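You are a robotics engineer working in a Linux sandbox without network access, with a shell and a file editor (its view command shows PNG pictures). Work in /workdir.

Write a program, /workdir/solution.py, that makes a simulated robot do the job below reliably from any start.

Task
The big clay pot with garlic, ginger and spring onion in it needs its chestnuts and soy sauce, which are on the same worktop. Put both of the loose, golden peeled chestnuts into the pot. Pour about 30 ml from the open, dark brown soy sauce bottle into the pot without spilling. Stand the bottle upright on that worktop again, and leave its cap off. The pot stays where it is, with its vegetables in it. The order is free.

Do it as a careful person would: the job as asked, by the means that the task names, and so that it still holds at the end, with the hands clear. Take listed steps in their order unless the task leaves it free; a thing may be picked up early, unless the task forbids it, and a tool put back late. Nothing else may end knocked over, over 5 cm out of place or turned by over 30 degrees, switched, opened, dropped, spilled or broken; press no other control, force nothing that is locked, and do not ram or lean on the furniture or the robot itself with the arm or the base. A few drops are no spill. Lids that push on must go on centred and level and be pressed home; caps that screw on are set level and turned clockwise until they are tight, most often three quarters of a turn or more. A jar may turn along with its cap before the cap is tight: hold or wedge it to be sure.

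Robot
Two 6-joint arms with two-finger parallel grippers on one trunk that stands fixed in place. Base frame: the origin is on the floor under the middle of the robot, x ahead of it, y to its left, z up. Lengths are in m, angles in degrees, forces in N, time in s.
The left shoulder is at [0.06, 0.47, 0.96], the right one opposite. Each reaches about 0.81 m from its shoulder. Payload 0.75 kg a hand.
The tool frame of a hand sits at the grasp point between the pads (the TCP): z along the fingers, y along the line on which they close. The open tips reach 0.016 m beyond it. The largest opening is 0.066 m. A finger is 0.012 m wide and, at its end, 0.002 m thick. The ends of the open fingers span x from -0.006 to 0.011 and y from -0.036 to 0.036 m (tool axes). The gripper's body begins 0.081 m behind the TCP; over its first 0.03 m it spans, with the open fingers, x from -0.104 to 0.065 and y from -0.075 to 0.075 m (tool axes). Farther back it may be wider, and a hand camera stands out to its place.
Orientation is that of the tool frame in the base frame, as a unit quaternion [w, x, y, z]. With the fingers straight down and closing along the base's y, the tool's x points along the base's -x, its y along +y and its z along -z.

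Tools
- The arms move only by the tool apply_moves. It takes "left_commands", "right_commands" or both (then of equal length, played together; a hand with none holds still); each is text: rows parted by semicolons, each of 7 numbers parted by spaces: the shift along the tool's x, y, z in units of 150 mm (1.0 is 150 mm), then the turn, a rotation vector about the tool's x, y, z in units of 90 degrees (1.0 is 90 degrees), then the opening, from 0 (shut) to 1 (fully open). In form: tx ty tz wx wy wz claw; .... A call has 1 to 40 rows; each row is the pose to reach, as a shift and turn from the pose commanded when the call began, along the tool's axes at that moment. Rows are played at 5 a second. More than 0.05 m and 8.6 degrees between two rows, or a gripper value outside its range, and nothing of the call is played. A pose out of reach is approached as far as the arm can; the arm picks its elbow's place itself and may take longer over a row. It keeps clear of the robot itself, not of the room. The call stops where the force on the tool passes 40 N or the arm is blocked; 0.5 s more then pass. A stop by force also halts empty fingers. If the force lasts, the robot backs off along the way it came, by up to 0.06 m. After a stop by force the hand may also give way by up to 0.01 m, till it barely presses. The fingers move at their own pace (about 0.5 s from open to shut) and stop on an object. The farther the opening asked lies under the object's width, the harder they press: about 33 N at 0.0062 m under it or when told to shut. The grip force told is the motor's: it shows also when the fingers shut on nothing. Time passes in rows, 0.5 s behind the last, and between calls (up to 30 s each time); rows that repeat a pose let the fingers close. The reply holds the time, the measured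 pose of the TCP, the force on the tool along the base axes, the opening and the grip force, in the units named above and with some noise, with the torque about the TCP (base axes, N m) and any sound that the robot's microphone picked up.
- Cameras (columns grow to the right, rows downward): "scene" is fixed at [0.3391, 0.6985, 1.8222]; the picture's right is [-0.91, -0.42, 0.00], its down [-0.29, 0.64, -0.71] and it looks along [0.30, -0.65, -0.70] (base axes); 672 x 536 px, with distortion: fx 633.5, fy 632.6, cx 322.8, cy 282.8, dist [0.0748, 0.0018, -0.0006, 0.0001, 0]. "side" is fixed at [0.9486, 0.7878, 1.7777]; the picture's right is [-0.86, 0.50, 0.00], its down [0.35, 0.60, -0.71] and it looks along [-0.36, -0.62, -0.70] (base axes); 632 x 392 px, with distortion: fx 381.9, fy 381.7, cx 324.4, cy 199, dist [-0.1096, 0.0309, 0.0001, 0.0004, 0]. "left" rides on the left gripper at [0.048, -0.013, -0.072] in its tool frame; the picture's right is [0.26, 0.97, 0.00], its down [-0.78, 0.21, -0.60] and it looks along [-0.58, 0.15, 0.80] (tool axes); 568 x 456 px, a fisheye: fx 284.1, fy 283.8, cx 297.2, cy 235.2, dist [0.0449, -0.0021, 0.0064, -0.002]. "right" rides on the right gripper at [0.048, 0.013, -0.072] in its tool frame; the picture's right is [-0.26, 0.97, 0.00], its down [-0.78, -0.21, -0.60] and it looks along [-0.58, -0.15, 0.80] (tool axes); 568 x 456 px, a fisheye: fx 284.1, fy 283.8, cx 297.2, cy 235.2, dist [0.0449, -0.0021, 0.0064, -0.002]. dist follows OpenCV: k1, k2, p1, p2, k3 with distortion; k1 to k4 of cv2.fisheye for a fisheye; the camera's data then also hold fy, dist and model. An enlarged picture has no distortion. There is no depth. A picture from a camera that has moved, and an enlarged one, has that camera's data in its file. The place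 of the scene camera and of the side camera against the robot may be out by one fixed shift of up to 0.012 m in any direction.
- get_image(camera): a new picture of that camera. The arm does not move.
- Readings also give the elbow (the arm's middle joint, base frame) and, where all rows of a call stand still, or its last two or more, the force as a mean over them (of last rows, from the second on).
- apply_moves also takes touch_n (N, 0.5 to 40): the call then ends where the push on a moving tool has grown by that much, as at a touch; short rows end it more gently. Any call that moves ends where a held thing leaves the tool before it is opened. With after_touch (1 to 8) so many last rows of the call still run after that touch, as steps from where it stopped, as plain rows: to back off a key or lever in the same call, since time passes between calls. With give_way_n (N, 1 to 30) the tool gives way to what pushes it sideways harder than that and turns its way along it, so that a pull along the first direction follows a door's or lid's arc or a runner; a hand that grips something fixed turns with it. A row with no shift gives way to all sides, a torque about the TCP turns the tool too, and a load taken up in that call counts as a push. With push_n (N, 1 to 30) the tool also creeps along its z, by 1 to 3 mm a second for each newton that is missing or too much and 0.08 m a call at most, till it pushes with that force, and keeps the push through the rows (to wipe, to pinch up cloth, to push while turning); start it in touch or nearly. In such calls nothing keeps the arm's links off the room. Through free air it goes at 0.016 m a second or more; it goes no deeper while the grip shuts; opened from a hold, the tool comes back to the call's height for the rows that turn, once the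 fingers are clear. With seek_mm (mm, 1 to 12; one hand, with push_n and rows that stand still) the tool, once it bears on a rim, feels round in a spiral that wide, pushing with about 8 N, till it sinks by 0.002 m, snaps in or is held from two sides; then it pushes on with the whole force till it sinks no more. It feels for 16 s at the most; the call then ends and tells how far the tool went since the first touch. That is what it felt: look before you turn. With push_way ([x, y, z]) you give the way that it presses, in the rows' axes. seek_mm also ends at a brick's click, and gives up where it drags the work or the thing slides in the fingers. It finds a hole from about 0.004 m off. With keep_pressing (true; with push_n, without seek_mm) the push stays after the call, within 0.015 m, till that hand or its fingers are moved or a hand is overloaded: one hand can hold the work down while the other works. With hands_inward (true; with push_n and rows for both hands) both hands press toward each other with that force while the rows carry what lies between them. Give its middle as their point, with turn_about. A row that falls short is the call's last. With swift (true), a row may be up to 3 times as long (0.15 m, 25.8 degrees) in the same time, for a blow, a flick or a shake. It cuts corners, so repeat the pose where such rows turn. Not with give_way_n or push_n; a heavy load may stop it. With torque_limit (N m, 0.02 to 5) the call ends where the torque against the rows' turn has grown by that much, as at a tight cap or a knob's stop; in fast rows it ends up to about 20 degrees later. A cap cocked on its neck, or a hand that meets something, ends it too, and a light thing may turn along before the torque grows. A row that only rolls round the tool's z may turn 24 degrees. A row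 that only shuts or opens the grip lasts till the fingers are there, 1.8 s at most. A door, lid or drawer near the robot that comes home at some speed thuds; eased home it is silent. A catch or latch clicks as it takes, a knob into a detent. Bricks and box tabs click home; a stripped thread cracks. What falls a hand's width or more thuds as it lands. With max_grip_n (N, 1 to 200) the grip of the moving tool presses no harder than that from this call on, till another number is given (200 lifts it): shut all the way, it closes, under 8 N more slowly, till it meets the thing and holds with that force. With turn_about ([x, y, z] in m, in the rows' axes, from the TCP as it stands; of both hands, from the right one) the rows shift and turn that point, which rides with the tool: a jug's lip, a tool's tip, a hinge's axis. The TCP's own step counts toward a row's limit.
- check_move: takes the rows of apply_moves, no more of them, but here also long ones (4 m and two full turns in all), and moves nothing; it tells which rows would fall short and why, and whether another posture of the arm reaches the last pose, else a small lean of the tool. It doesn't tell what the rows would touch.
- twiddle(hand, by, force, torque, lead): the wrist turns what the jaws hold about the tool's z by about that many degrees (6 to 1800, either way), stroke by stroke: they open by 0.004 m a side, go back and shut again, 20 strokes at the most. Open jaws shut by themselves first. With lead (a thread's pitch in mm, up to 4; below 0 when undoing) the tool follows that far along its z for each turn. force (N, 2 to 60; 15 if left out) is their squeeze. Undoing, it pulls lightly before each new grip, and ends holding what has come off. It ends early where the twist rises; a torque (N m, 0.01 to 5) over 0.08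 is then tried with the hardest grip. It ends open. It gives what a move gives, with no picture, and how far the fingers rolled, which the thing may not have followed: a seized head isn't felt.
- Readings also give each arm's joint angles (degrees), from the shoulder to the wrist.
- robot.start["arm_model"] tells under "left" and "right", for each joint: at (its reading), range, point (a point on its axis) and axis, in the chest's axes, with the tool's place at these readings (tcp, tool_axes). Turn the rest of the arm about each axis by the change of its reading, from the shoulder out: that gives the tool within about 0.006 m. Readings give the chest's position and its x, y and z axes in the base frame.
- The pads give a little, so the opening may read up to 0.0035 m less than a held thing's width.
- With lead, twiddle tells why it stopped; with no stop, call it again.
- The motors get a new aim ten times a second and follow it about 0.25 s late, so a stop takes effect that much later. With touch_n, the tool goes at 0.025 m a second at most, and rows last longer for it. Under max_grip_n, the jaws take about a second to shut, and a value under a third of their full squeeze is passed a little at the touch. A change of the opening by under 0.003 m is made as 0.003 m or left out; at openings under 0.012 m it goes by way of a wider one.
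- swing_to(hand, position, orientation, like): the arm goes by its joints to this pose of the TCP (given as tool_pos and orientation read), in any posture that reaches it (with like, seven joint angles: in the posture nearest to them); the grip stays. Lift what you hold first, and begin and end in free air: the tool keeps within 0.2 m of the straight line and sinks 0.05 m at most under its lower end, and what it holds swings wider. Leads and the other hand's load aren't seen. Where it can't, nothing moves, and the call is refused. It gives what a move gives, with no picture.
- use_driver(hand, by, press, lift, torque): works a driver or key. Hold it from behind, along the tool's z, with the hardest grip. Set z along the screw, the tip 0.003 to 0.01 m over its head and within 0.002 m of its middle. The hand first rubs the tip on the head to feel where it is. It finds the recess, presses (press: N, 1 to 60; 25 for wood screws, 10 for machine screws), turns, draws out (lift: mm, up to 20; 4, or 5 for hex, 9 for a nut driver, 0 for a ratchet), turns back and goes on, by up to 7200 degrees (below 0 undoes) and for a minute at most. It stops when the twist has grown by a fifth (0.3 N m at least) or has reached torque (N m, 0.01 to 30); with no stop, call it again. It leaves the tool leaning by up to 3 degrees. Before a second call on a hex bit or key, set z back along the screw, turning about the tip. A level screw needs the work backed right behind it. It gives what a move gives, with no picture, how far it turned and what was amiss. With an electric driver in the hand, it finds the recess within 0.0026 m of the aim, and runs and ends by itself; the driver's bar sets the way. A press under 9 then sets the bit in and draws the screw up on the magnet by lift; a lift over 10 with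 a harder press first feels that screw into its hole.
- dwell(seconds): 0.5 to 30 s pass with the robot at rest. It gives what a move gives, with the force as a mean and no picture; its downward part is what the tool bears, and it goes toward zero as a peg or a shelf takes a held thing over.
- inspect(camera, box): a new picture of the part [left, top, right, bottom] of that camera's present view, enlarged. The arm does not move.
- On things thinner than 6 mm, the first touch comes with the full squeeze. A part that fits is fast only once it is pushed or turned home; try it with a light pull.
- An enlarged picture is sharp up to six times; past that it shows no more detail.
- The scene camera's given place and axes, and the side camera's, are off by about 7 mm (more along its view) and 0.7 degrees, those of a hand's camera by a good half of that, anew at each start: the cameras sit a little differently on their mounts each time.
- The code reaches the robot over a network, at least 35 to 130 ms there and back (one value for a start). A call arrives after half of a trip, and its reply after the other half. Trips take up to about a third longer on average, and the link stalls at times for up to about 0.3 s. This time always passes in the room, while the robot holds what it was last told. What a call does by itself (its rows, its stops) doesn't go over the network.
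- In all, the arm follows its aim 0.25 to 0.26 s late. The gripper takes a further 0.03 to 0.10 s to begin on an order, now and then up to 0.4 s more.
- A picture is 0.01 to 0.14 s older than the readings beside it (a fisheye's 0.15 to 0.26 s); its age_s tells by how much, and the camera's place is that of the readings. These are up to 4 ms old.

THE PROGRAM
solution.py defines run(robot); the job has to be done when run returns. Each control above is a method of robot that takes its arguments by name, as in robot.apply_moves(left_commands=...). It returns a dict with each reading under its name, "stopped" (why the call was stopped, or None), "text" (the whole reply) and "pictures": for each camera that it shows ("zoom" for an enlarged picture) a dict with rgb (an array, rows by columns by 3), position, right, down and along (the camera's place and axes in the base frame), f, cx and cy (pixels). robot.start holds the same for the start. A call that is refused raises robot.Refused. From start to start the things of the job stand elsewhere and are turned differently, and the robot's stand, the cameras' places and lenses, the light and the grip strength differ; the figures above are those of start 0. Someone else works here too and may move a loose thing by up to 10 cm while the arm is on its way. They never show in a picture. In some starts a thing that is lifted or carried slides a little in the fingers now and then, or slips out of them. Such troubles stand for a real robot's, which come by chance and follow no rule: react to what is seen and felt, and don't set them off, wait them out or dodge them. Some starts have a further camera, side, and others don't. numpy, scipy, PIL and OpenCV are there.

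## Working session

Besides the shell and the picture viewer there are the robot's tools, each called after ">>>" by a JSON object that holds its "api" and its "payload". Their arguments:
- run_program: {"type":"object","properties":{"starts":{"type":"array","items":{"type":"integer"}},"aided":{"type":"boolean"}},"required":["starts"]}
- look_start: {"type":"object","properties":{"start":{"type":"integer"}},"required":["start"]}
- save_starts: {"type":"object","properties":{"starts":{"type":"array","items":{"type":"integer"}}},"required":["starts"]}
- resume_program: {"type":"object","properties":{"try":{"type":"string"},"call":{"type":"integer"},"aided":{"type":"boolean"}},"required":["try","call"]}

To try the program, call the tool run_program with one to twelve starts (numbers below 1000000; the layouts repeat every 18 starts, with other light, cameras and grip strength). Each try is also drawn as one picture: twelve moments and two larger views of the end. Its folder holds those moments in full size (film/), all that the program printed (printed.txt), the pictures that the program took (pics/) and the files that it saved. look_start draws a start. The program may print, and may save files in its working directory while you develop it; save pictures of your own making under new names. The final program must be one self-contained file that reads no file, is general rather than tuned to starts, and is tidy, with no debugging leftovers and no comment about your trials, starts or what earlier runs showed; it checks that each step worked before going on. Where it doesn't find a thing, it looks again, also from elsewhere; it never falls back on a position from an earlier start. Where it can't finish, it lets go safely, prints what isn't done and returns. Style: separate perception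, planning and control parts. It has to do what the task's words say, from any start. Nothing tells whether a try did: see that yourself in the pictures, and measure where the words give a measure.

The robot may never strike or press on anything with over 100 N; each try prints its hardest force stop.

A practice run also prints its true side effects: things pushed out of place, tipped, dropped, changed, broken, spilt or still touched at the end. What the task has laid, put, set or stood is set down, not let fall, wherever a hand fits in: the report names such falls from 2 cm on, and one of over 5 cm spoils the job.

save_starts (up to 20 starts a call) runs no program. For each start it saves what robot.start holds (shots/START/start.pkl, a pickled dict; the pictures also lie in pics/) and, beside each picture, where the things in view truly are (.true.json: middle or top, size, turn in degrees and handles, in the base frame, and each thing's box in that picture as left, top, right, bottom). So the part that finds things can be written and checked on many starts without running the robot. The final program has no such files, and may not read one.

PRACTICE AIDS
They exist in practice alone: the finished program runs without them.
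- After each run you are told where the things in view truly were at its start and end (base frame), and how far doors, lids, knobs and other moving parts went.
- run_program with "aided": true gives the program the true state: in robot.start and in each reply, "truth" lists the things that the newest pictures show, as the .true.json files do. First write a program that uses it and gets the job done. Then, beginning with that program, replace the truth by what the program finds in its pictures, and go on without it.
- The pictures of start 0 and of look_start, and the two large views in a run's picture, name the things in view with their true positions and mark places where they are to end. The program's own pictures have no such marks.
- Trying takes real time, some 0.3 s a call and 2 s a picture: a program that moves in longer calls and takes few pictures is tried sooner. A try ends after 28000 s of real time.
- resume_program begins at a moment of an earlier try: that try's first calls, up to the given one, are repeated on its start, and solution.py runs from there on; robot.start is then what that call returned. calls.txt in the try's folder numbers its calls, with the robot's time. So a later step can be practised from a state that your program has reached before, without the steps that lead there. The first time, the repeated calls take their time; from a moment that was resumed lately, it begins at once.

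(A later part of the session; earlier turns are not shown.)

```bash
cd /workdir && cat src/1c_find.py
```

```text
def best_bottle(edges, guesses, shifts, keep):
    """Tries a bottle at every guess moved by every shift, and fits the best few."""
    tried = []
    for guess in guesses:
        points, tangents = bottle_outline(guess, edges.camera.position)
        scores = edges.score(points[::2] + shifts[:, None], tangents[::2])
        tried += [(score, guess.foot + shift, guess.axis) for score, shift in zip(scores, shifts)]
    fits, used = [], []
    for _, foot, axis in sorted(tried, key=lambda item: -item[0]):
        if all(np.linalg.norm(foot - other) > 0.012 for other in used):
            used.append(foot)
            fits.append(edges.fit_body(bottle_outline, Body(foot, axis), 0.08, REACHES[3:]))
        if len(fits) == keep:
            break
    return max(fits, key=lambda item: item[1])


def find_bottle(camera, feet, tile):
    """The bottle that stands within the square tiles round the given feet, with its score."""
    steps = np.arange(-tile / 2, tile / 2, 0.004)
    shifts = np.array([[x, y, 0] for x in steps for y in steps])
    return best_bottle(Edges(camera), [Body(foot, UP) for foot in feet], shifts, 6)


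def refind_bottle(camera, bottle, span):
    """The bottle within about `span` of where it is thought to be, with its score."""
    sight = bottle.foot + bottle.axis * 0.09 - camera.position
    ways = np.array([*across(unit(sight), bottle.axis), unit(sight)])
    steps = np.arange(-span, span + 1e-6, max(np.linalg.norm(sight) / 110, span / 14))
    shifts = np.array([[a, b, c] for a in steps for b in steps for c in (-span / 2, 0, span / 2)])
    return best_bottle(Edges(camera), [bottle], shifts @ ways, 4)


def refind_held(camera, pose, held):
    """The bottle in the hand (tool frame), which may have slid or swung between the pads."""
    edges, found = Edges(camera), []
    pinch = held.foot + held.axis * grip_height(held)
    heights = np.arange(0.04, 0.175, 0.0025)
    for angle in np.radians(np.arange(-27, 28, 3)):
        axis = turn([0, angle, 0]) @ held.axis
        for height in heights:
            found.append(Body(pose.to_base(pinch - axis * height), pose.R @ axis))
    shifts = np.outer([-0.008, -0.004, 0, 0.004, 0.008], pose.R[:, 2])
    bottle, score = best_bottle(edges, found, shifts, 4)
    return Body(pose.to_tool(bottle.foot), pose.R.T @ bottle.axis), score


def grip_height(held):
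    """How far over its foot a bottle is held."""
    return -held.foot @ held.axis


def held_by_width(held, width):
    """The bottle in the hand, slid down as far as fingers that close to `width` tell."""
    if width > 0.044:
        return held
    height = np.interp(width / 2 + 0.0015, [0.0128, 0.0256], [0.162, 0.116])
    return Body(held.foot + held.axis * (grip_height(held) - height), held.axis)


def bottle_corners(bottle, eye):
    side = across(bottle.axis, eye - bottle.foot)[1]
    return [bottle.foot + bottle.axis * z + side * y + np.cross(side, bottle.axis) * x
            for z, reach in ((-0.005, 0.035), (0.11, 0.04), (BOTTLE_HEIGHT, 0.022))
            for x in (-reach, reach) for y in (-reach, reach)]


def sauce_level(camera, bottle):
    """The sauce's height in a bottle seen steeply from above, by the far edge of its surface."""
    eye, step = camera.position, 0.0002
    heights = np.arange(0.03, 0.0955, step)
    wall = (ring(bottle, SAUCE_RADIUS, 0, np.linspace(115, 245, 53), eye)[0]
            + heights[:, None, None] * bottle.axis)
    red = log_colour(camera, 0.8)[..., 0]
    above, below = (sum(sample(red, camera.project(wall + bottle.axis * sign * d))
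                        for d in (0.0005, 0.001)) / 2 for sign in (1, -1))
    # The label may hide a point whose line of sight leaves the bottle below the label's top.
    sight, outward = unit(eye - wall), wall[0] - bottle.foot - heights[0] * bottle.axis
    rise = sight @ bottle.axis
    chord = -2 * (sight * outward).sum(-1) / (1 - rise ** 2)
    open_to_view = heights[:, None] + chord * rise > LABEL_EDGES[-1] + 0.002
    scores = ((np.tanh((above - below) / 0.7) * open_to_view).sum(1)
              / np.maximum(open_to_view.sum(1), 25))
    if scores.max() < 0.2:
        return None
    first = np.argmax(scores > 0.6 * scores.max())
    return heights[first + scores[first:first + 12].argmax()]


def finger_outline(pose, width):
    """The edges of the two fingertips that a hand's camera sees against the room."""
    edges = (([-0.0023, 0, 0.016], [0.0073, 0, 0.016], 6),
             ([-0.0023, 0, 0.016], [-0.0092, 0, -0.024], 12),
             ([0.0073, 0.0018, 0.016], [0.0171, 0.0145, -0.024], 12))
    points, tangents = [], []
    for sign in (-1, 1):
        for start, end, count in edges:
            line = (np.linspace(start, end, 2 * count + 1)[1::2] + [0, width / 2, 0]) * [1, sign, 1]
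            points.append(line)
            tangents.append(np.tile(unit(line[-1] - line[0]), (count, 1)))
    return pose.to_base(np.vstack(points)), np.vstack(tangents) @ pose.R.T


def mount_error(camera, pose, width):
    """How far a hand's camera sits from its given place (tool axes), with the score."""
    edges, (points, tangents) = Edges(camera), finger_outline(pose, width)
    shifts = np.mgrid[-9:10, -9:10, -10:11:2].reshape(3, -1).T * 0.001
    rough = shifts[edges.score(points - (shifts @ pose.R.T)[:, None], tangents).argmax()]
    fine, score = edges.fit(lambda x: (points - pose.R @ (rough + x), tangents),
                            [0.004] * 3, (3, 2, 1.5))
    return rough + fine, score


Blob = namedtuple("Blob", "ray radii clean")   # radii in radians, the smaller first


def split_touching(mask):
    """Parts a mask of round things that touch, by the largest discs that fit into it."""
    depth = cv2.distanceTransform(mask, cv2.DIST_L2, 5)
    pixels, depths = np.c_[columns, rows], depth[rows, columns]
    best = depths.argmax()
    beyond = np.linalg.norm(pixels - pixels[best], axis=1) - depths[best]
    second = np.where(beyond > 0.45 * depths[best], depths, 0).argmax()
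    waist = sample(depth, np.linspace(pixels[best], pixels[second], 20)).min()
    if depths[second] < 0.55 * depths[best] or waist > 0.9 * depths[second] - 1:
        return [pixels]
    nearer = beyond < np.linalg.norm(pixels - pixels[second], axis=1) - depths[second]
    return [pixels[nearer], pixels[~nearer]]


def golden_blobs(camera):
    """Roundish golden patches; a `clean` one has the colour and the pale surround of a chestnut."""
    colour = log_colour(camera, 0.8)
    warmth, redness = colour[..., 0] - colour[..., 2], colour[..., 0] - colour[..., 1]
    bright = colour[..., 0] - np.percentile(colour[..., 0], 97)
    pale = (bright > -0.7) & (colour[..., 0] < 5.5)
    pale &= warmth <= np.percentile(warmth[pale], 50)
    warmth, redness = warmth - np.median(warmth[pale]), redness - np.median(redness[pale])
    glare = colour[..., 0] > np.log(253)   # where red is cut off, the colours read paler
    mask = np.where(glare, warmth > 0.17, (warmth > 0.31) & (redness > 0.04) & (bright > -1.5))
    mask = cv2.morphologyEx(mask.astype(np.uint8), cv2.MORPH_OPEN, np.ones((3, 3), np.uint8))
    golden = glare | ((warmth > 0.42) & (redness > 0.1) & (redness < 0.36) & (bright > -1.0))
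    bare = (warmth < 0.25) & (redness > -0.12) & (bright > -1.0)
    blobs = []
    for contour in cv2.findContours(mask, cv2.RETR_EXTERNAL, cv2.CHAIN_APPROX_NONE)[0]:
        if len(contour) < 12 or not camera.shows(contour[:, 0]).all():
            continue
        whole = cv2.drawContours(np.zeros_like(mask), [contour], 0, 1, cv2.FILLED)
        surround = (cv2.dilate(whole, np.ones((9, 9), np.uint8))
                    > cv2.dilate(whole, np.ones((5, 5), np.uint8)))
        for part in split_touching(whole):
            hull = cv2.fillConvexPoly(np.zeros_like(mask), cv2.convexHull(part), 1) > 0
            if len(part) < 12 or mask[hull].mean() < 0.8:
                continue
            rays = camera.rays(np.argwhere(hull)[:, ::-1])
            radii = 2 * np.sqrt(np.abs(np.linalg.eigvalsh(np.cov(rays.T))[1:]))
            radii -= 0.7 / camera.focal[0]     # blur widens a patch
            clean = golden[hull].mean() > 0.5 and bare[surround].mean() > 0.65
            if radii[0] > 0.55 * radii[1]:
                blobs.append(Blob(unit(rays.mean(0)), radii, clean))
    return blobs


def find_nuts(camera, pot):
    """The chestnuts that lie on the worktop that the pot stands on."""
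    nuts = []
    for blob in golden_blobs(camera):
        distance = (pot.foot[2] + NUT_HEIGHT - camera.position[2]) / min(blob.ray[2], -0.1)
        place, sizes = camera.position + distance * blob.ray, 2 * blob.radii * distance
        at_rim = camera.position + blob.ray * (distance - RIM_HEIGHT / max(-blob.ray[2], 0.1))
        if (blob.clean and sizes[0] > 0.018 and 0.024 < sizes[1] < 0.048
                and np.linalg.norm((at_rim - pot.foot)[:2]) > RIM_RADIUS
                and place[0] > pot.foot[0] - 0.17 and np.linalg.norm(place - pot.foot) < 0.55):
            nuts.append(place)
    return nuts


def nut_blob(camera, nut, gate):
    """The patch of a chestnut's size whose ray passes nearest to `nut`, if within `gate`."""
    sight = nut - camera.position
    distance = np.linalg.norm(sight)
    blobs = [(np.linalg.norm(blob.ray * distance - sight), blob) for blob in golden_blobs(camera)
             if 0.011 < blob.radii[1] * distance < 0.027]
    miss, blob = min(blobs, key=lambda item: item[0], default=(np.inf, None))
    return blob if miss < gate else None


def locate_nut(sightings, guess, doubt, radius, radius_doubt):
    """Middle and radius of a chestnut from (eye, blob) pairs; the last ray counts most."""
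    def misfit(x):
        errors = [(x[:3] - guess) / doubt, [(x[3] - radius) / radius_doubt]]
        for age, (eye, blob) in enumerate(reversed(sightings)):
            sight = x[:3] - eye
            errors.append((unit(sight) - blob.ray) / (0.012 if age else 0.002))
            errors.append([(blob.radii[1] * np.linalg.norm(sight) / x[3] - 1) / 0.025])
        return np.concatenate(errors)

    best = least_squares(misfit, np.r_[guess, radius], x_scale=0.01)
    return best.x[:3], best.x[3]


class StreamWatch:
    """Sees sauce fall, as small colourless patches before the pot's orange far wall."""

    LINEAR = np.linspace(0, 1, 256, dtype=np.float32) ** 2.2
    FAINT, DARK = 1.46, 4.6                # ml a second for each mm of mean width that drops cover

    def __init__(self, camera, pot, mouth):
        rows, columns = np.indices(camera.rgb.shape[:2])
        rays = camera.rays(np.c_[columns.ravel(), rows.ravel()]).reshape(*rows.shape, 3)
        toward = at_height(mouth - camera.position, 0)
        passing = camera.position + rays * (toward @ toward / (rays @ toward))[..., None]
        wall = np.zeros(rows.shape, np.uint8)
        band = [ring(pot, radius, height, angles, camera.position)[0] for radius, height, angles
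                in ((RIM_RADIUS, RIM_HEIGHT, np.arange(100, 261, 5)),
                    (0.116, 0.045, np.arange(260, 99, -5)))]
        cv2.fillPoly(wall, [camera.project(np.vstack(band)).astype(np.int32)], 1)
        self.pixel = 1000 * np.linalg.norm(toward) / camera.focal[0]     # mm, at the stream
        wall &= np.linalg.norm((passing - mouth)[..., :2], axis=-1) < 0.04
        wall &= orange(camera) > 0.5
        wall = cv2.erode(wall, self.patch(2.5, 2.5))
        self.height = wall.sum() * self.pixel ** 2 / 80                  # mm of the stream in view
        require(self.height > 20, "the way of the stream is not clear to see")
        left, top, width, height = cv2.boundingRect(cv2.dilate(wall, self.patch(20, 20)))
        self.part = np.s_[top:top + height, left:left + width]
        self.window = wall[self.part] > 0
        self.past = [self.dullness(camera)]

    def patch(self, height, width):
        return np.ones([2 * round(mm / self.pixel / 2) + 1 for mm in (height, width)], np.uint8)

    def dullness(self, camera):
        red, _, blue = cv2.split(cv2.LUT(camera.rgb[self.part], self.LINEAR))
        colour = cv2.GaussianBlur(red - blue, (0, 0), 0.5 / self.pixel, sigmaY=0.9 / self.pixel)
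        return -np.log(np.maximum(colour, 0) + 0.02 * abs(np.median(colour)) + 1e-6)

    def flow(self, camera):
        """The ml a second that fall in this picture."""
        dullness = self.dullness(camera)
        loss = dullness - np.median(self.past, 0)
        self.past = self.past[-6:] + [dullness]
        broad = cv2.morphologyEx(loss, cv2.MORPH_OPEN, self.patch(0, 14))     # steam and shadows
        loss -= cv2.blur(broad, self.patch(1, 5).T.shape)
        cover = 1 - np.exp(np.median(loss[self.window]) - loss)
        peak = cv2.dilate(cover, self.patch(3, 3))
        drops = peak[self.window & (peak > 0.17) & (cover > 0.55 * peak)]
        return np.where(drops > 0.65, self.DARK, self.FAINT).sum() * self.pixel ** 2 / self.height
```

```bash
cd /workdir && cat src/2_kin.py src/3_plan.py src/4_ctrl.py
```

```text
# ======================================================================================
# Planning
# ======================================================================================

class Kinematics:
    """An arm as base turn, shoulder, elbow and a three-axis wrist (radians)."""

    UPPER, OFFSET, FORE, HAND = 0.3, 0.06, 0.3, 0.2
    STRETCH = 0.604                        # farthest that the wrist is sent from the shoulder
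    FAR, EASY = 0.597, 0.58                # the same, with a little and with ample room for sag

    def __init__(self, start, side):
        self.side = side
        self.inward = 1 if side == "right" else -1     # the way to turn toward the other arm
        self.shoulder = (np.array(start["chest position"])
                         + np.array(start["arm_model"][side]["point"][1]) @ start["chest axes"])

    def azimuth(self, p):
        return bearing(p - self.shoulder)

    def extension(self, pose):
        return np.linalg.norm(pose.backed(self.HAND).p - self.shoulder)

    def about_wrist(self, pose, rotation):
        axes = rotation @ pose.R
        return Pose(pose.p + self.HAND * (axes[:, 2] - pose.R[:, 2]), axes)

    def swivel(self, pose):
        """By how much a tool points aside from straight away from the shoulder."""
        return bearing(pose.R[:, 2]) - self.azimuth(pose.p)

    def in_plane(self, p, pitch, roll=0.0):
        """A pose whose tool points straight away from the shoulder."""
        return Pose(np.asarray(p, float), tool_axes(self.azimuth(p), pitch, roll))

    def steepest(self, p, most=70, limit=EASY):
        """The in-plane pose at p with the greatest pitch that the arm reaches."""
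        for pitch in range(most, 0, -1):
            if self.extension(self.in_plane(p, pitch)) < limit:
                break
        return self.in_plane(p, pitch)

    def joints(self, pose, near):
        """Joints for a pose (drawn in if it is out of reach), in the posture nearest `near`."""
        wrist = pose.backed(self.HAND).p - self.shoulder
        upper, fore = np.hypot(self.OFFSET, self.UPPER), self.FORE
        span = min(np.linalg.norm(wrist), self.STRETCH)
        bend = np.arccos((span ** 2 - upper ** 2 - fore ** 2) / (2 * upper * fore))
        lean = (np.arctan2(np.hypot(*wrist[:2]), wrist[2])
                - np.arctan2(fore * np.sin(bend), upper + fore * np.cos(bend)))
        base, crook = np.arctan2(wrist[1], wrist[0]), np.arctan2(self.OFFSET, self.UPPER)
        forearm = Rotation.from_euler("ZY", [base, lean + bend])
        with warnings.catch_warnings():
            warnings.simplefilter("ignore")
            a, b, c = (forearm.inv() * Rotation.from_matrix(pose.R)).as_euler("ZYZ")
        wrists = [np.array([a, b, c]),
                  np.array([a - np.copysign(np.pi, a), -b, c - np.copysign(np.pi, c)])]
        nearest = min(wrists, key=lambda w: np.abs(w - near[3:]).sum())
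        return np.r_[base, lean - crook, bend + crook, nearest]

    def pose(self, q):
        upper = Rotation.from_euler("ZY", q[:2])
        fore = Rotation.from_euler("ZY", [q[0], q[1] + q[2]])
        axes = (fore * Rotation.from_euler("ZYZ", q[3:])).as_matrix()
        return Pose(self.shoulder + upper.apply([self.OFFSET, 0, self.UPPER])
                    + fore.apply([0, 0, self.FORE]) + axes[:, 2] * self.HAND, axes)

    def path(self, q, goals, step, swing):
        """Joint rows through the goals: at most `step` and `swing` a row, eased at both ends."""
        knots, rows = [q], [0.0]
        for goal in goals:
            knots.append(self.joints(goal, knots[-1]))
            fine = [self.pose(k) for k in np.linspace(knots[-2], knots[-1], 7)]
            need = max(max(np.linalg.norm(b.p - a.p) / step,
                           Rotation.from_matrix(a.R.T @ b.R).magnitude() / np.radians(swing))
                       for a, b in zip(fine, fine[1:])) * 6
            joint_need = np.abs(knots[-1] - knots[-2]).max() / np.radians(10)
            rows.append(rows[-1] + max(need, joint_need, 1e-6))
        speeds = np.ones(int(np.ceil(rows[-1])) + (2 if rows[-1] > 1 else 0))
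        if len(speeds) > 2:
            speeds[[0, -1]] = 0.4
        marks = np.cumsum(speeds) / speeds.sum() * rows[-1]
        return np.array([np.interp(marks, rows, column) for column in np.array(knots).T]).T


PAD = 0.0025                               # tool x of the pads' middle
NUT_IN_HAND = np.array([PAD, 0.0, 0.011])
NUT_HANDED = np.array([PAD, 0.0, 0.006])   # from another hand it is taken a little deeper
LENS = np.array([0.048, 0.0, -0.072])
GRIP_HEIGHT = 0.078                        # where the bottle is held, over its foot
POT_SECTION = [(0, 9), (75, 9), (87, 15), (110, 35), (125, 60), (135, 85), (145, 98), (156, 98),
               (155, 85), (142, 45), (115, 10), (95, 0), (0, 0)]     # radius, height in mm
HANDLE_SECTION = [(150, 80), (178, 84), (178, 110), (150, 105)]


def distance_map(*sections):
    """Signed distance from a round thing, by height (rows) and radius (columns) in mm."""
    solid = np.zeros((500, 800), np.uint8)
    for section in sections:
        cv2.fillPoly(solid, [np.array(section, np.int32)], 1)
    return (cv2.distanceTransform(1 - solid, cv2.DIST_L2, 5)
            - cv2.distanceTransform(solid, cv2.DIST_L2, 5)) / 1000


BOWL, BOWL_WITH_HANDLES = distance_map(POT_SECTION), distance_map(POT_SECTION, HANDLE_SECTION)


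def gap_to_pot(points, pot, shape=BOWL_WITH_HANDLES):
    offset = (points - pot.foot) * 1000
    return shape[np.clip(offset[:, 2], 0, 499).astype(int),
                 np.clip(np.hypot(offset[:, 0], offset[:, 1]), 0, 799).astype(int)].min()


def finger_points(opening):
    """Points on the outside of the fingers (tool frame)."""
    sections = ((0.016, -0.003, 0.008, 0.002), (0.0, -0.006, 0.012, 0.007),
                (-0.024, -0.01, 0.018, 0.015), (-0.055, -0.02, 0.03, 0.024))
    return np.array([[x, sign * (opening / 2 + thick), z] for z, low, high, thick in sections
                     for x in (low, high) for sign in (-1, 1)])


def palm_points(side):
    """Points on the outside of a gripper's rail, camera, bracket and wrist (tool frame)."""
    lens = 0.013 if side == "right" else -0.013
    boxes = (((-0.02, 0.025), (-0.075, -0.04, 0, 0.04, 0.075), (-0.078, -0.1)),
             ((0.045, 0.066), (lens - 0.016, lens + 0.016), (-0.07, -0.097)),
             ((-0.06, -0.11), (-0.03, 0.03), (-0.085, -0.13)),
             ((-0.033, 0, 0.033), (-0.033, 0, 0.033), (-0.12, -0.14, -0.16, -0.18, -0.2)))
    return np.array([[x, y, z] for xs, ys, zs in boxes for x in xs for y in ys for z in zs])


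def hand_points(side, opening):
    return np.vstack([finger_points(opening), palm_points(side)])


def survey_pose(kin, inward):
    """High over an arm's own side of the worktop, `inward` degrees toward the other arm."""
    return kin.in_plane(kin.shoulder + heading(kin.inward * inward) * 0.4 + UP * 0.31, 60)


def raised(kin, p, z):
    """A pose at height z over p, or nearer the shoulder where p is too far out for that."""
    reach = min(np.linalg.norm((p - kin.shoulder)[:2]), 0.66)
    return kin.steepest(at_height(kin.shoulder + heading(kin.azimuth(p)) * reach, z), 65)


def plan_nut_grasp(kin, nut, opening, others, pot):
    """Tool axes that take a chestnut from above, clear of the pot and the other one."""
    best, best_merit = None, -np.inf
    for swivel in range(-75, 76, 15):
        for pitch in range(70, 34, -5):
            axes = tool_axes(kin.azimuth(nut) + swivel, pitch)
            way = [pose_with(NUT_IN_HAND, nut, axes).backed(d) for d in (0, 0.03, 0.06, 0.1)]
            stretch = max(kin.extension(pose) for pose in way)
            if stretch > kin.STRETCH:
                continue
            points = np.vstack([pose.to_base(hand_points(kin.side, opening)) for pose in way])
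            gap = min([gap_to_pot(points, pot) - 0.008]
                      + [np.linalg.norm(points - other, axis=1).min() - 0.019 for other in others])
            merit = (min(gap, 0.014) + 2 * min(gap, 0) - 2 * max(stretch - kin.EASY - 0.005, 0)
                     + 0.0002 * pitch - 0.00004 * abs(swivel))
            if gap > -0.006 and merit > best_merit:
                best, best_merit = axes, merit
    return best


def plan_pot_view(kin, pot, back):
    return kin.steepest(pot.foot - heading(kin.azimuth(pot.foot)) * back + UP * 0.28, 47)


def plan_nut_release(kin, pot, taken):
    """The pose that sets a chestnut on the pot's floor, away from `taken`, and its clearance."""
    ahead = heading(kin.azimuth(pot.foot))
    best, best_merit = None, -np.inf
    for along in np.arange(-0.04, 0.021, 0.01):
        for aside in (-0.026, 0.026):
            spot = ahead * along + np.cross(UP, ahead) * aside
            if any(np.linalg.norm(spot - other) < 0.044 for other in taken):
                continue
            for height in np.arange(0.033, 0.06, 0.004):
                place = pot.foot + spot + UP * height
                axes = kin.steepest(place - ahead * 0.007 + UP * 0.007, 65, kin.FAR).R
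                pose = pose_with(NUT_IN_HAND, place, axes)
                gap = gap_to_pot(pose.to_base(palm_points(kin.side)), pot, BOWL)
                merit = 2 * min(gap, 0.009) + 0.2 * gap - height
                if merit > best_merit:
                    best, best_merit = (pose, spot, gap), merit
    return best


def plan_way_in(kin, pot, goal):
    """Two poses on the way to a goal in the pot: over the rim, and just short of the goal."""
    back = -heading(kin.azimuth(goal.p))
    return (kin.steepest(at_height(goal.p + back * 0.04, pot.foot[2] + 0.15), 60, kin.FAR),
            kin.steepest(goal.p + UP * 0.04 + back * 0.01, 65, kin.FAR))


def plan_hand_over(giver, taker, pot):
    """Poses in which two hands meet crosswise over the pot, tips toward each other."""
    place = np.array([pot.foot[0] - 0.085, pot.foot[1] / 2, pot.foot[2] + 0.3])
    pairs = [(pose_with(NUT_IN_HAND, place, tool_axes(giver.inward * yaw, 5, giver.inward * 90)),
              pose_with(NUT_HANDED, place, tool_axes(taker.inward * (144 - yaw), 5)))
             for yaw in range(64, 81, 2)]
    return min(pairs, key=lambda pair: max(giver.extension(pair[0]), taker.extension(pair[1])))


def plan_bottle_search(kin, pot, tile):
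    """Middles of the tiles of worktop on an arm's side of the pot that the arm can reach."""
    feet = [pot.foot + [x, -kin.inward * y, 0] for x in np.arange(-0.14, 0.3, tile)
            for y in np.arange(0, 0.6, tile)]
    return [foot for foot in feet if np.linalg.norm(foot - pot.foot) > RIM_RADIUS
            and np.linalg.norm(foot - kin.shoulder) < 0.8]


def bottle_pose(kin, bottle, swivel, pitch, back=-0.005, height=GRIP_HEIGHT):
    """A pose that faces a standing bottle, `back` before its axis and `height` over its foot."""
    yaw = kin.azimuth(bottle.foot) + swivel
    return pose_with([PAD, 0, 0], bottle.foot + UP * height - heading(yaw) * back,
                     tool_axes(yaw, pitch))


def plan_bottle_grasp(kin, bottle, pot):
    """Swivel and pitch of a grasp from the side that keeps the hand clear of the pot."""
    best, best_merit = None, -np.inf
    for swivel in (0, 15, 25, 35, 45):
        for pitch in (15, 22, 30):
            way = [bottle_pose(kin, bottle, kin.inward * swivel, pitch, back)
                   for back in np.arange(-0.005, 0.09, 0.015)]
            gap = gap_to_pot(np.vstack([pose.to_base(hand_points(kin.side, FULL_OPENING))
                                        for pose in way]), pot)
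            merit = min(gap, 0.008) - 0.00015 * (swivel + 2 * pitch) - 0.003 * bool(swivel)
            if kin.extension(way[0]) < kin.FAR and gap > -0.002 and merit > best_merit:
                best, best_merit = (kin.inward * swivel, pitch), merit
    return best


def plan_level_view(kin, bottle, height):
    """As steeply over the bottle as may be, with its foot still in the hand camera's view."""
    ahead = heading(kin.azimuth(bottle.foot))
    for back in np.arange(0.065, 0.2, 0.005):
        pose = kin.steepest(bottle.foot - ahead * back + UP * height, 68)
        x, _, z = pose.to_tool(bottle.foot - ahead * 0.027) - LENS
        if np.degrees(np.arctan2(x, z)) < 9:
            break
    return pose


def plan_carry(kin, grip):
    """High enough over the pose of the grip for the bottle's foot to clear the pot."""
    yaw = bearing(grip.R[:, 2])
    for back in np.arange(0, 0.1, 0.01):
        pose = Pose(grip.p + UP * 0.16 - heading(yaw) * back, tool_axes(yaw, 30))
        if kin.extension(pose) < 0.56:
            break
    return pose


def plan_stand(kin, held, grip):
    """The pose that stands the bottle upright where it was, however it now sits in the hand."""
    axes = turn_between(grip.pose.R @ held.axis, UP) @ grip.pose.R
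    return pose_with(held.foot, grip.bottle.foot, axes)


def tilt_of(pose, held):
    return angle_between(pose.R @ held.axis, UP)


def plan_pour(kin, held, pot, tilt, height, leeway=0.065):
    """The pose that tilts the held bottle over the pot by a roll, with the hand at `height`.

    To keep the elbow bent, the mouth may stay short of the pot's middle by `leeway`, and
    the hand may lie flatter, which takes a little more height.
    """
    ahead = heading(kin.azimuth(pot.foot))
    yaw = bearing(ahead) - kin.inward * 30
    for pitch, extra in ((18, 0), (14, 0.003), (10, 0.007), (6, 0.012)):
        rolled = [Pose(None, tool_axes(yaw, pitch, -kin.inward * roll))
                  for roll in np.arange(0, 125, 0.5)]
        level, wanted = (min(rolled, key=lambda pose: abs(tilt_of(pose, held) - angle))
                         for angle in (85, tilt))
        mouth = level.R @ (held.foot + held.axis * BOTTLE_HEIGHT)
        for short in np.arange(0.035, leeway + 0.001, 0.005):
            spot = pot.foot - ahead * short - at_height(level.R @ held.axis, 0) * 0.02
            pose = Pose(at_height(spot - mouth, pot.foot[2] + height + extra), wanted.R)
            if kin.extension(pose) < 0.555:
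                return pose
    return pose


def plan_stream_view(kin, pot):
    return kin.in_plane(pot.foot - heading(kin.azimuth(pot.foot)) * 0.27 + UP * 0.215, 31)


def volume_kept(tilt):
    """How much sauce a bottle keeps when it stays at this tilt."""
    step, lean = 0.001, np.radians(min(tilt, 89.9))
    heights = np.arange(0.0015, BOTTLE_HEIGHT, step)
    radii = np.interp(heights, BOTTLE_WALL[:, 1], BOTTLE_WALL[:, 0]) - 0.0011
    depth = (BOTTLE_HEIGHT - heights) / np.tan(lean) - radii[-1]
    wet = np.arccos(np.clip(-depth / radii, -1, 1))
    return 1e6 * step * (radii ** 2 * (wet - np.sin(wet) * np.cos(wet))).sum()


def tilt_keeping(volume):
    tilts = np.arange(89.9, 55, -0.5)
    return np.interp(volume, [volume_kept(tilt) for tilt in tilts], tilts)


def volume_at(level):
    return 1e6 * np.pi * SAUCE_RADIUS ** 2 * (level - 0.001)


# ======================================================================================
# Control
# ======================================================================================

class Arm:
    """One arm: `aim` is the pose it was told, `pose` its reading put right by what it has seen."""

    def __init__(self, robot, side):
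        self.robot, self.side = robot, side
        self.kin = Kinematics(robot.start, side)
        self.tilt = np.eye(3)              # how the hand lies against its reading, about the wrist
        self.mount_error, self.mount_score = np.zeros(3), 0.0
        self.pot = None                    # the pot as this arm last saw it
        self.read(robot.start)
        self.home = self.pose
        self.adopt_reading()
        self.opening = min(self.width, FULL_OPENING)

    def read(self, reply):
        self.reply = reply
        w, x, y, z = reply[self.side + "_orientation"]
        self.reading = Pose(np.array(reply[self.side + "_tool_pos"]),
                            Rotation.from_quat([x, y, z, w]).as_matrix())
        self.width = reply[self.side + "_grip_width"]
        self.squeeze = reply[self.side + "_gripper_force"]
        mirror = 1 if self.side == "right" else -1
        angles = np.radians(reply[self.side + "_joint angles"])
        self.q_read = angles[[0, 1, 3, 4, 5, 6]] * [mirror, 1, 1, mirror, 1, mirror]
        return reply

    @property
    def pose(self):
        return self.kin.about_wrist(self.reading, self.tilt)

    def grips(self, least, most=FULL_OPENING):
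        """Whether the fingers press on something of such a width."""
        return self.opening == 0 and self.squeeze > 4 and least < self.width < most

    def adopt_reading(self):
        self.aim, self.q = self.reading, self.kin.joints(self.reading, self.q_read)

    def send(self, joint_rows, **options):
        """Sends joint rows as tool rows; returns why they were stopped, if they were."""
        for first in range(0, len(joint_rows), 40):
            batch = joint_rows[first:first + 40]
            poses = [self.kin.pose(q) for q in batch]
            rows = [np.r_[self.aim.to_tool(pose.p) / 0.15,
                          Rotation.from_matrix(self.aim.R.T @ pose.R).as_rotvec() / (np.pi / 2),
                          self.opening / FULL_OPENING] for pose in poses]
            text = ";".join(" ".join("%.5f" % v for v in row) for row in rows)
            reply = self.read(self.robot.apply_moves(**{self.side + "_commands": text}, **options))
            if reply["stopped"]:
                self.adopt_reading()
                return reply["stopped"]
            self.aim, self.q = poses[-1], batch[-1]
        return None

    def play(self, joint_rows, **options):
        """Plays joint rows to their end, or raises Trouble."""
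        for _ in range(12):
            stopped = self.send(joint_rows, **options)
            if not stopped:
                return
            # With the elbow nearly straight, the joints' friction alone reads as a great force.
            if "force" not in stopped or self.q_read[2] > np.radians(55):
                break
            nearest = np.abs(np.array(joint_rows) - self.q).sum(1).argmin()
            rejoin = self.kin.path(self.q, [self.kin.pose(joint_rows[nearest])], 0.008, 3.0)
            joint_rows = [*rejoin, *joint_rows[nearest + 1:]]
        raise Trouble("the %s arm %s" % (self.side, stopped))

    def follow(self, *aims, step=0.035, swing=7.0):
        self.play(self.kin.path(self.q, aims, step, swing))

    def calmed(self, aim, goal):
        """A straight wrist would whirl round to follow a small turn out of the arm's plane."""
        if abs(self.kin.swivel(goal)) < 0.5 and abs(self.kin.joints(aim, self.q)[4]) < 0.45:
            return Pose(aim.p, turn(-UP * np.radians(self.kin.swivel(aim))) @ aim.R)
        return aim

    def move(self, *goals, **pace):
        self.follow(*(self.calmed(self.kin.about_wrist(goal, self.tilt.T), goal)
                      for goal in goals), **pace)

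    def correction(self, goal, gain=1.0):
        """The aim that makes up for the difference between the hand's pose and a goal."""
        pose = self.pose
        p = self.aim.p + gain * (goal.p - pose.p)
        p[2] = max(p[2], self.reading.p[2] + goal.p[2] - pose.p[2] - 0.009)    # never lean down
        return self.calmed(Pose(p, self.aim.R @ pose.R.T @ goal.R), goal)

    def settle(self, goal, within=0.002, tries=4, step=0.015):
        """Steps toward a goal till the soft joints have really got there; returns the miss."""
        gain, miss = 1.0, np.linalg.norm(goal.p - self.pose.p)
        for _ in range(tries):
            self.follow(self.correction(goal, gain), step=step, swing=4.0)
            before, miss = miss, np.linalg.norm(goal.p - self.pose.p)
            if miss < within:
                break
            gain = 1.8 if 0.6 * before < miss < 0.008 else 1.0
        return miss

    def set_down(self, goal):
        """Sinks toward a goal, and a little past it, till what is held bears on something."""
        for _ in range(24):
            above = self.pose.p[2] - goal.p[2]
            if self.reading.p[2] - self.aim.p[2] > 0.009 or above < -0.012:
                return
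            aim = self.correction(goal, 0.5) if above > 0.008 else self.aim
            self.follow(Pose(at_height(aim.p, self.aim.p[2] - 0.007), aim.R), step=0.008)
        raise Trouble("the %s hand does not get down" % self.side)

    def nudge(self, shift, step=0.015):
        self.follow(self.calmed(self.aim.shifted(shift), self.aim), step=step)

    def set_jaws(self, opening, force=None):
        self.opening = float(np.clip(opening, 0, FULL_OPENING))
        self.play([self.q], **({"max_grip_n": force} if force else {}))

    def roll(self, angle, rows=1):
        """Turns the last joint alone."""
        self.play([self.q + np.r_[np.zeros(5), np.radians(angle) * row / rows]
                   for row in range(1, rows + 1)])

    def view(self, picture):
        camera = Camera(picture)
        camera.position = camera.position + self.reading.R @ self.mount_error
        camera.swing(self.reading.backed(self.kin.HAND).p, self.tilt)
        return camera

    def look(self):
        return self.view(self.robot.get_image(camera=self.side)["pictures"][self.side])

    def enlarge(self, camera, points):
        """An enlarged picture of the part of this hand's view that holds the points."""
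        reply = self.robot.inspect(camera=self.side, box=camera.box(points))
        return self.view(reply["pictures"]["zoom"])

    def look_and_calibrate(self):
        """A picture; till that is sure, it also finds the camera's place by the open fingers."""
        camera = self.look()
        if self.mount_score < 0.75 and self.width > FULL_OPENING - 0.001:
            camera.position = camera.position - self.pose.R @ self.mount_error
            error, score = mount_error(camera, self.pose, self.width)
            if score > max(self.mount_score, 0.5):
                self.mount_error, self.mount_score = error, score
            camera.position = camera.position + self.pose.R @ self.mount_error
        return camera

    def level(self, body, camera):
        """Takes a standing thing's axis for the vertical; returns the thing as it then lies."""
        extra, wrist = turn_between(body.axis, UP), self.reading.backed(self.kin.HAND).p
        self.tilt = extra @ self.tilt
        camera.swing(wrist, extra)
        return Body(wrist + extra @ (body.foot - wrist), UP)


class FlowMeter:
    """Keeps count of the sauce poured, in two ways that have different errors.

    One adds up the drops that a hand at rest sees fall.  The other takes from the first of
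    them the tilt at which the sauce runs over, and works out what more tilt has freed since.
    """

    MOVE_TIME, STOP_TIME = 0.72, 0.3       # s: of a move of one row, and till a stream is stopped
    ML_PER_DEGREE, DRAIN_TIME = 14.5, 3.0
    FIRST_ML, STEADY_FLOW = 6.0, 1.9

    def __init__(self, watcher, mouth):
        self.watcher, self.wide = watcher, watcher.look()
        self.box = [at_height(mouth, watcher.pot.foot[2]) + [x, y, z]
                    for x in (-0.05, 0.05) for y in (-0.05, 0.05) for z in (0.02, 0.15)]
        self.stream = StreamWatch(self.glance(), watcher.pot, mouth)
        self.times, self.flows, self.moves = [], [], 0
        self.brims = np.arange(50, 100, 0.02)      # tilts at which the sauce may run over,
        self.drained = np.zeros_like(self.brims)   # what has run out for each of them,
        self.brim = -1                             # and the index of the one that fits
        self.seen = 0.0
        self.amount = 0.0                  # with what will still fall if the pour is stopped now

    @property
    def running(self):
        return self.seen > self.FIRST_ML

    def glance(self):
        return self.watcher.enlarge(self.wide, self.box)

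    def period(self, now):
        """The time from picture to picture; only the replies to moves tell the robot's time."""
        if not self.times:
            return 0.12
        watching = now - self.times[0] - self.moves * self.MOVE_TIME
        return max(watching / (len(self.times) + self.moves - 1), 0.03)

    def count(self, time, flow, tilt):
        if self.times:
            span = max(time - self.times[-1], 0)
            freed = np.maximum(self.ML_PER_DEGREE * (tilt - self.brims) - self.drained, 0)
            self.drained += freed * (1 - np.exp(-span / self.DRAIN_TIME))
            was_running = self.running
            self.seen += span * (flow + self.flows[-1]) / 2
            if not was_running:
                self.brim = np.abs(self.drained - self.seen).argmin()
        self.times.append(time)
        self.flows.append(flow)

    def watch(self, now, tilt, enough):
        """Watches after a move till there is `enough`, or the stream thins out."""
        period = self.period(now)
        second = int(np.clip(round(1 / period), 4, 16))
        self.moves += 1
        for count in range(1, 8 * second):
            self.count(now + count * period, self.stream.flow(self.glance()), tilt)
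            flow = np.mean(self.flows[-second:])
            self.amount = 0.4 * self.seen + 0.6 * self.drained[self.brim] + flow * self.STOP_TIME
            if self.amount > enough or count >= second and flow < self.STEADY_FLOW:
                break
```

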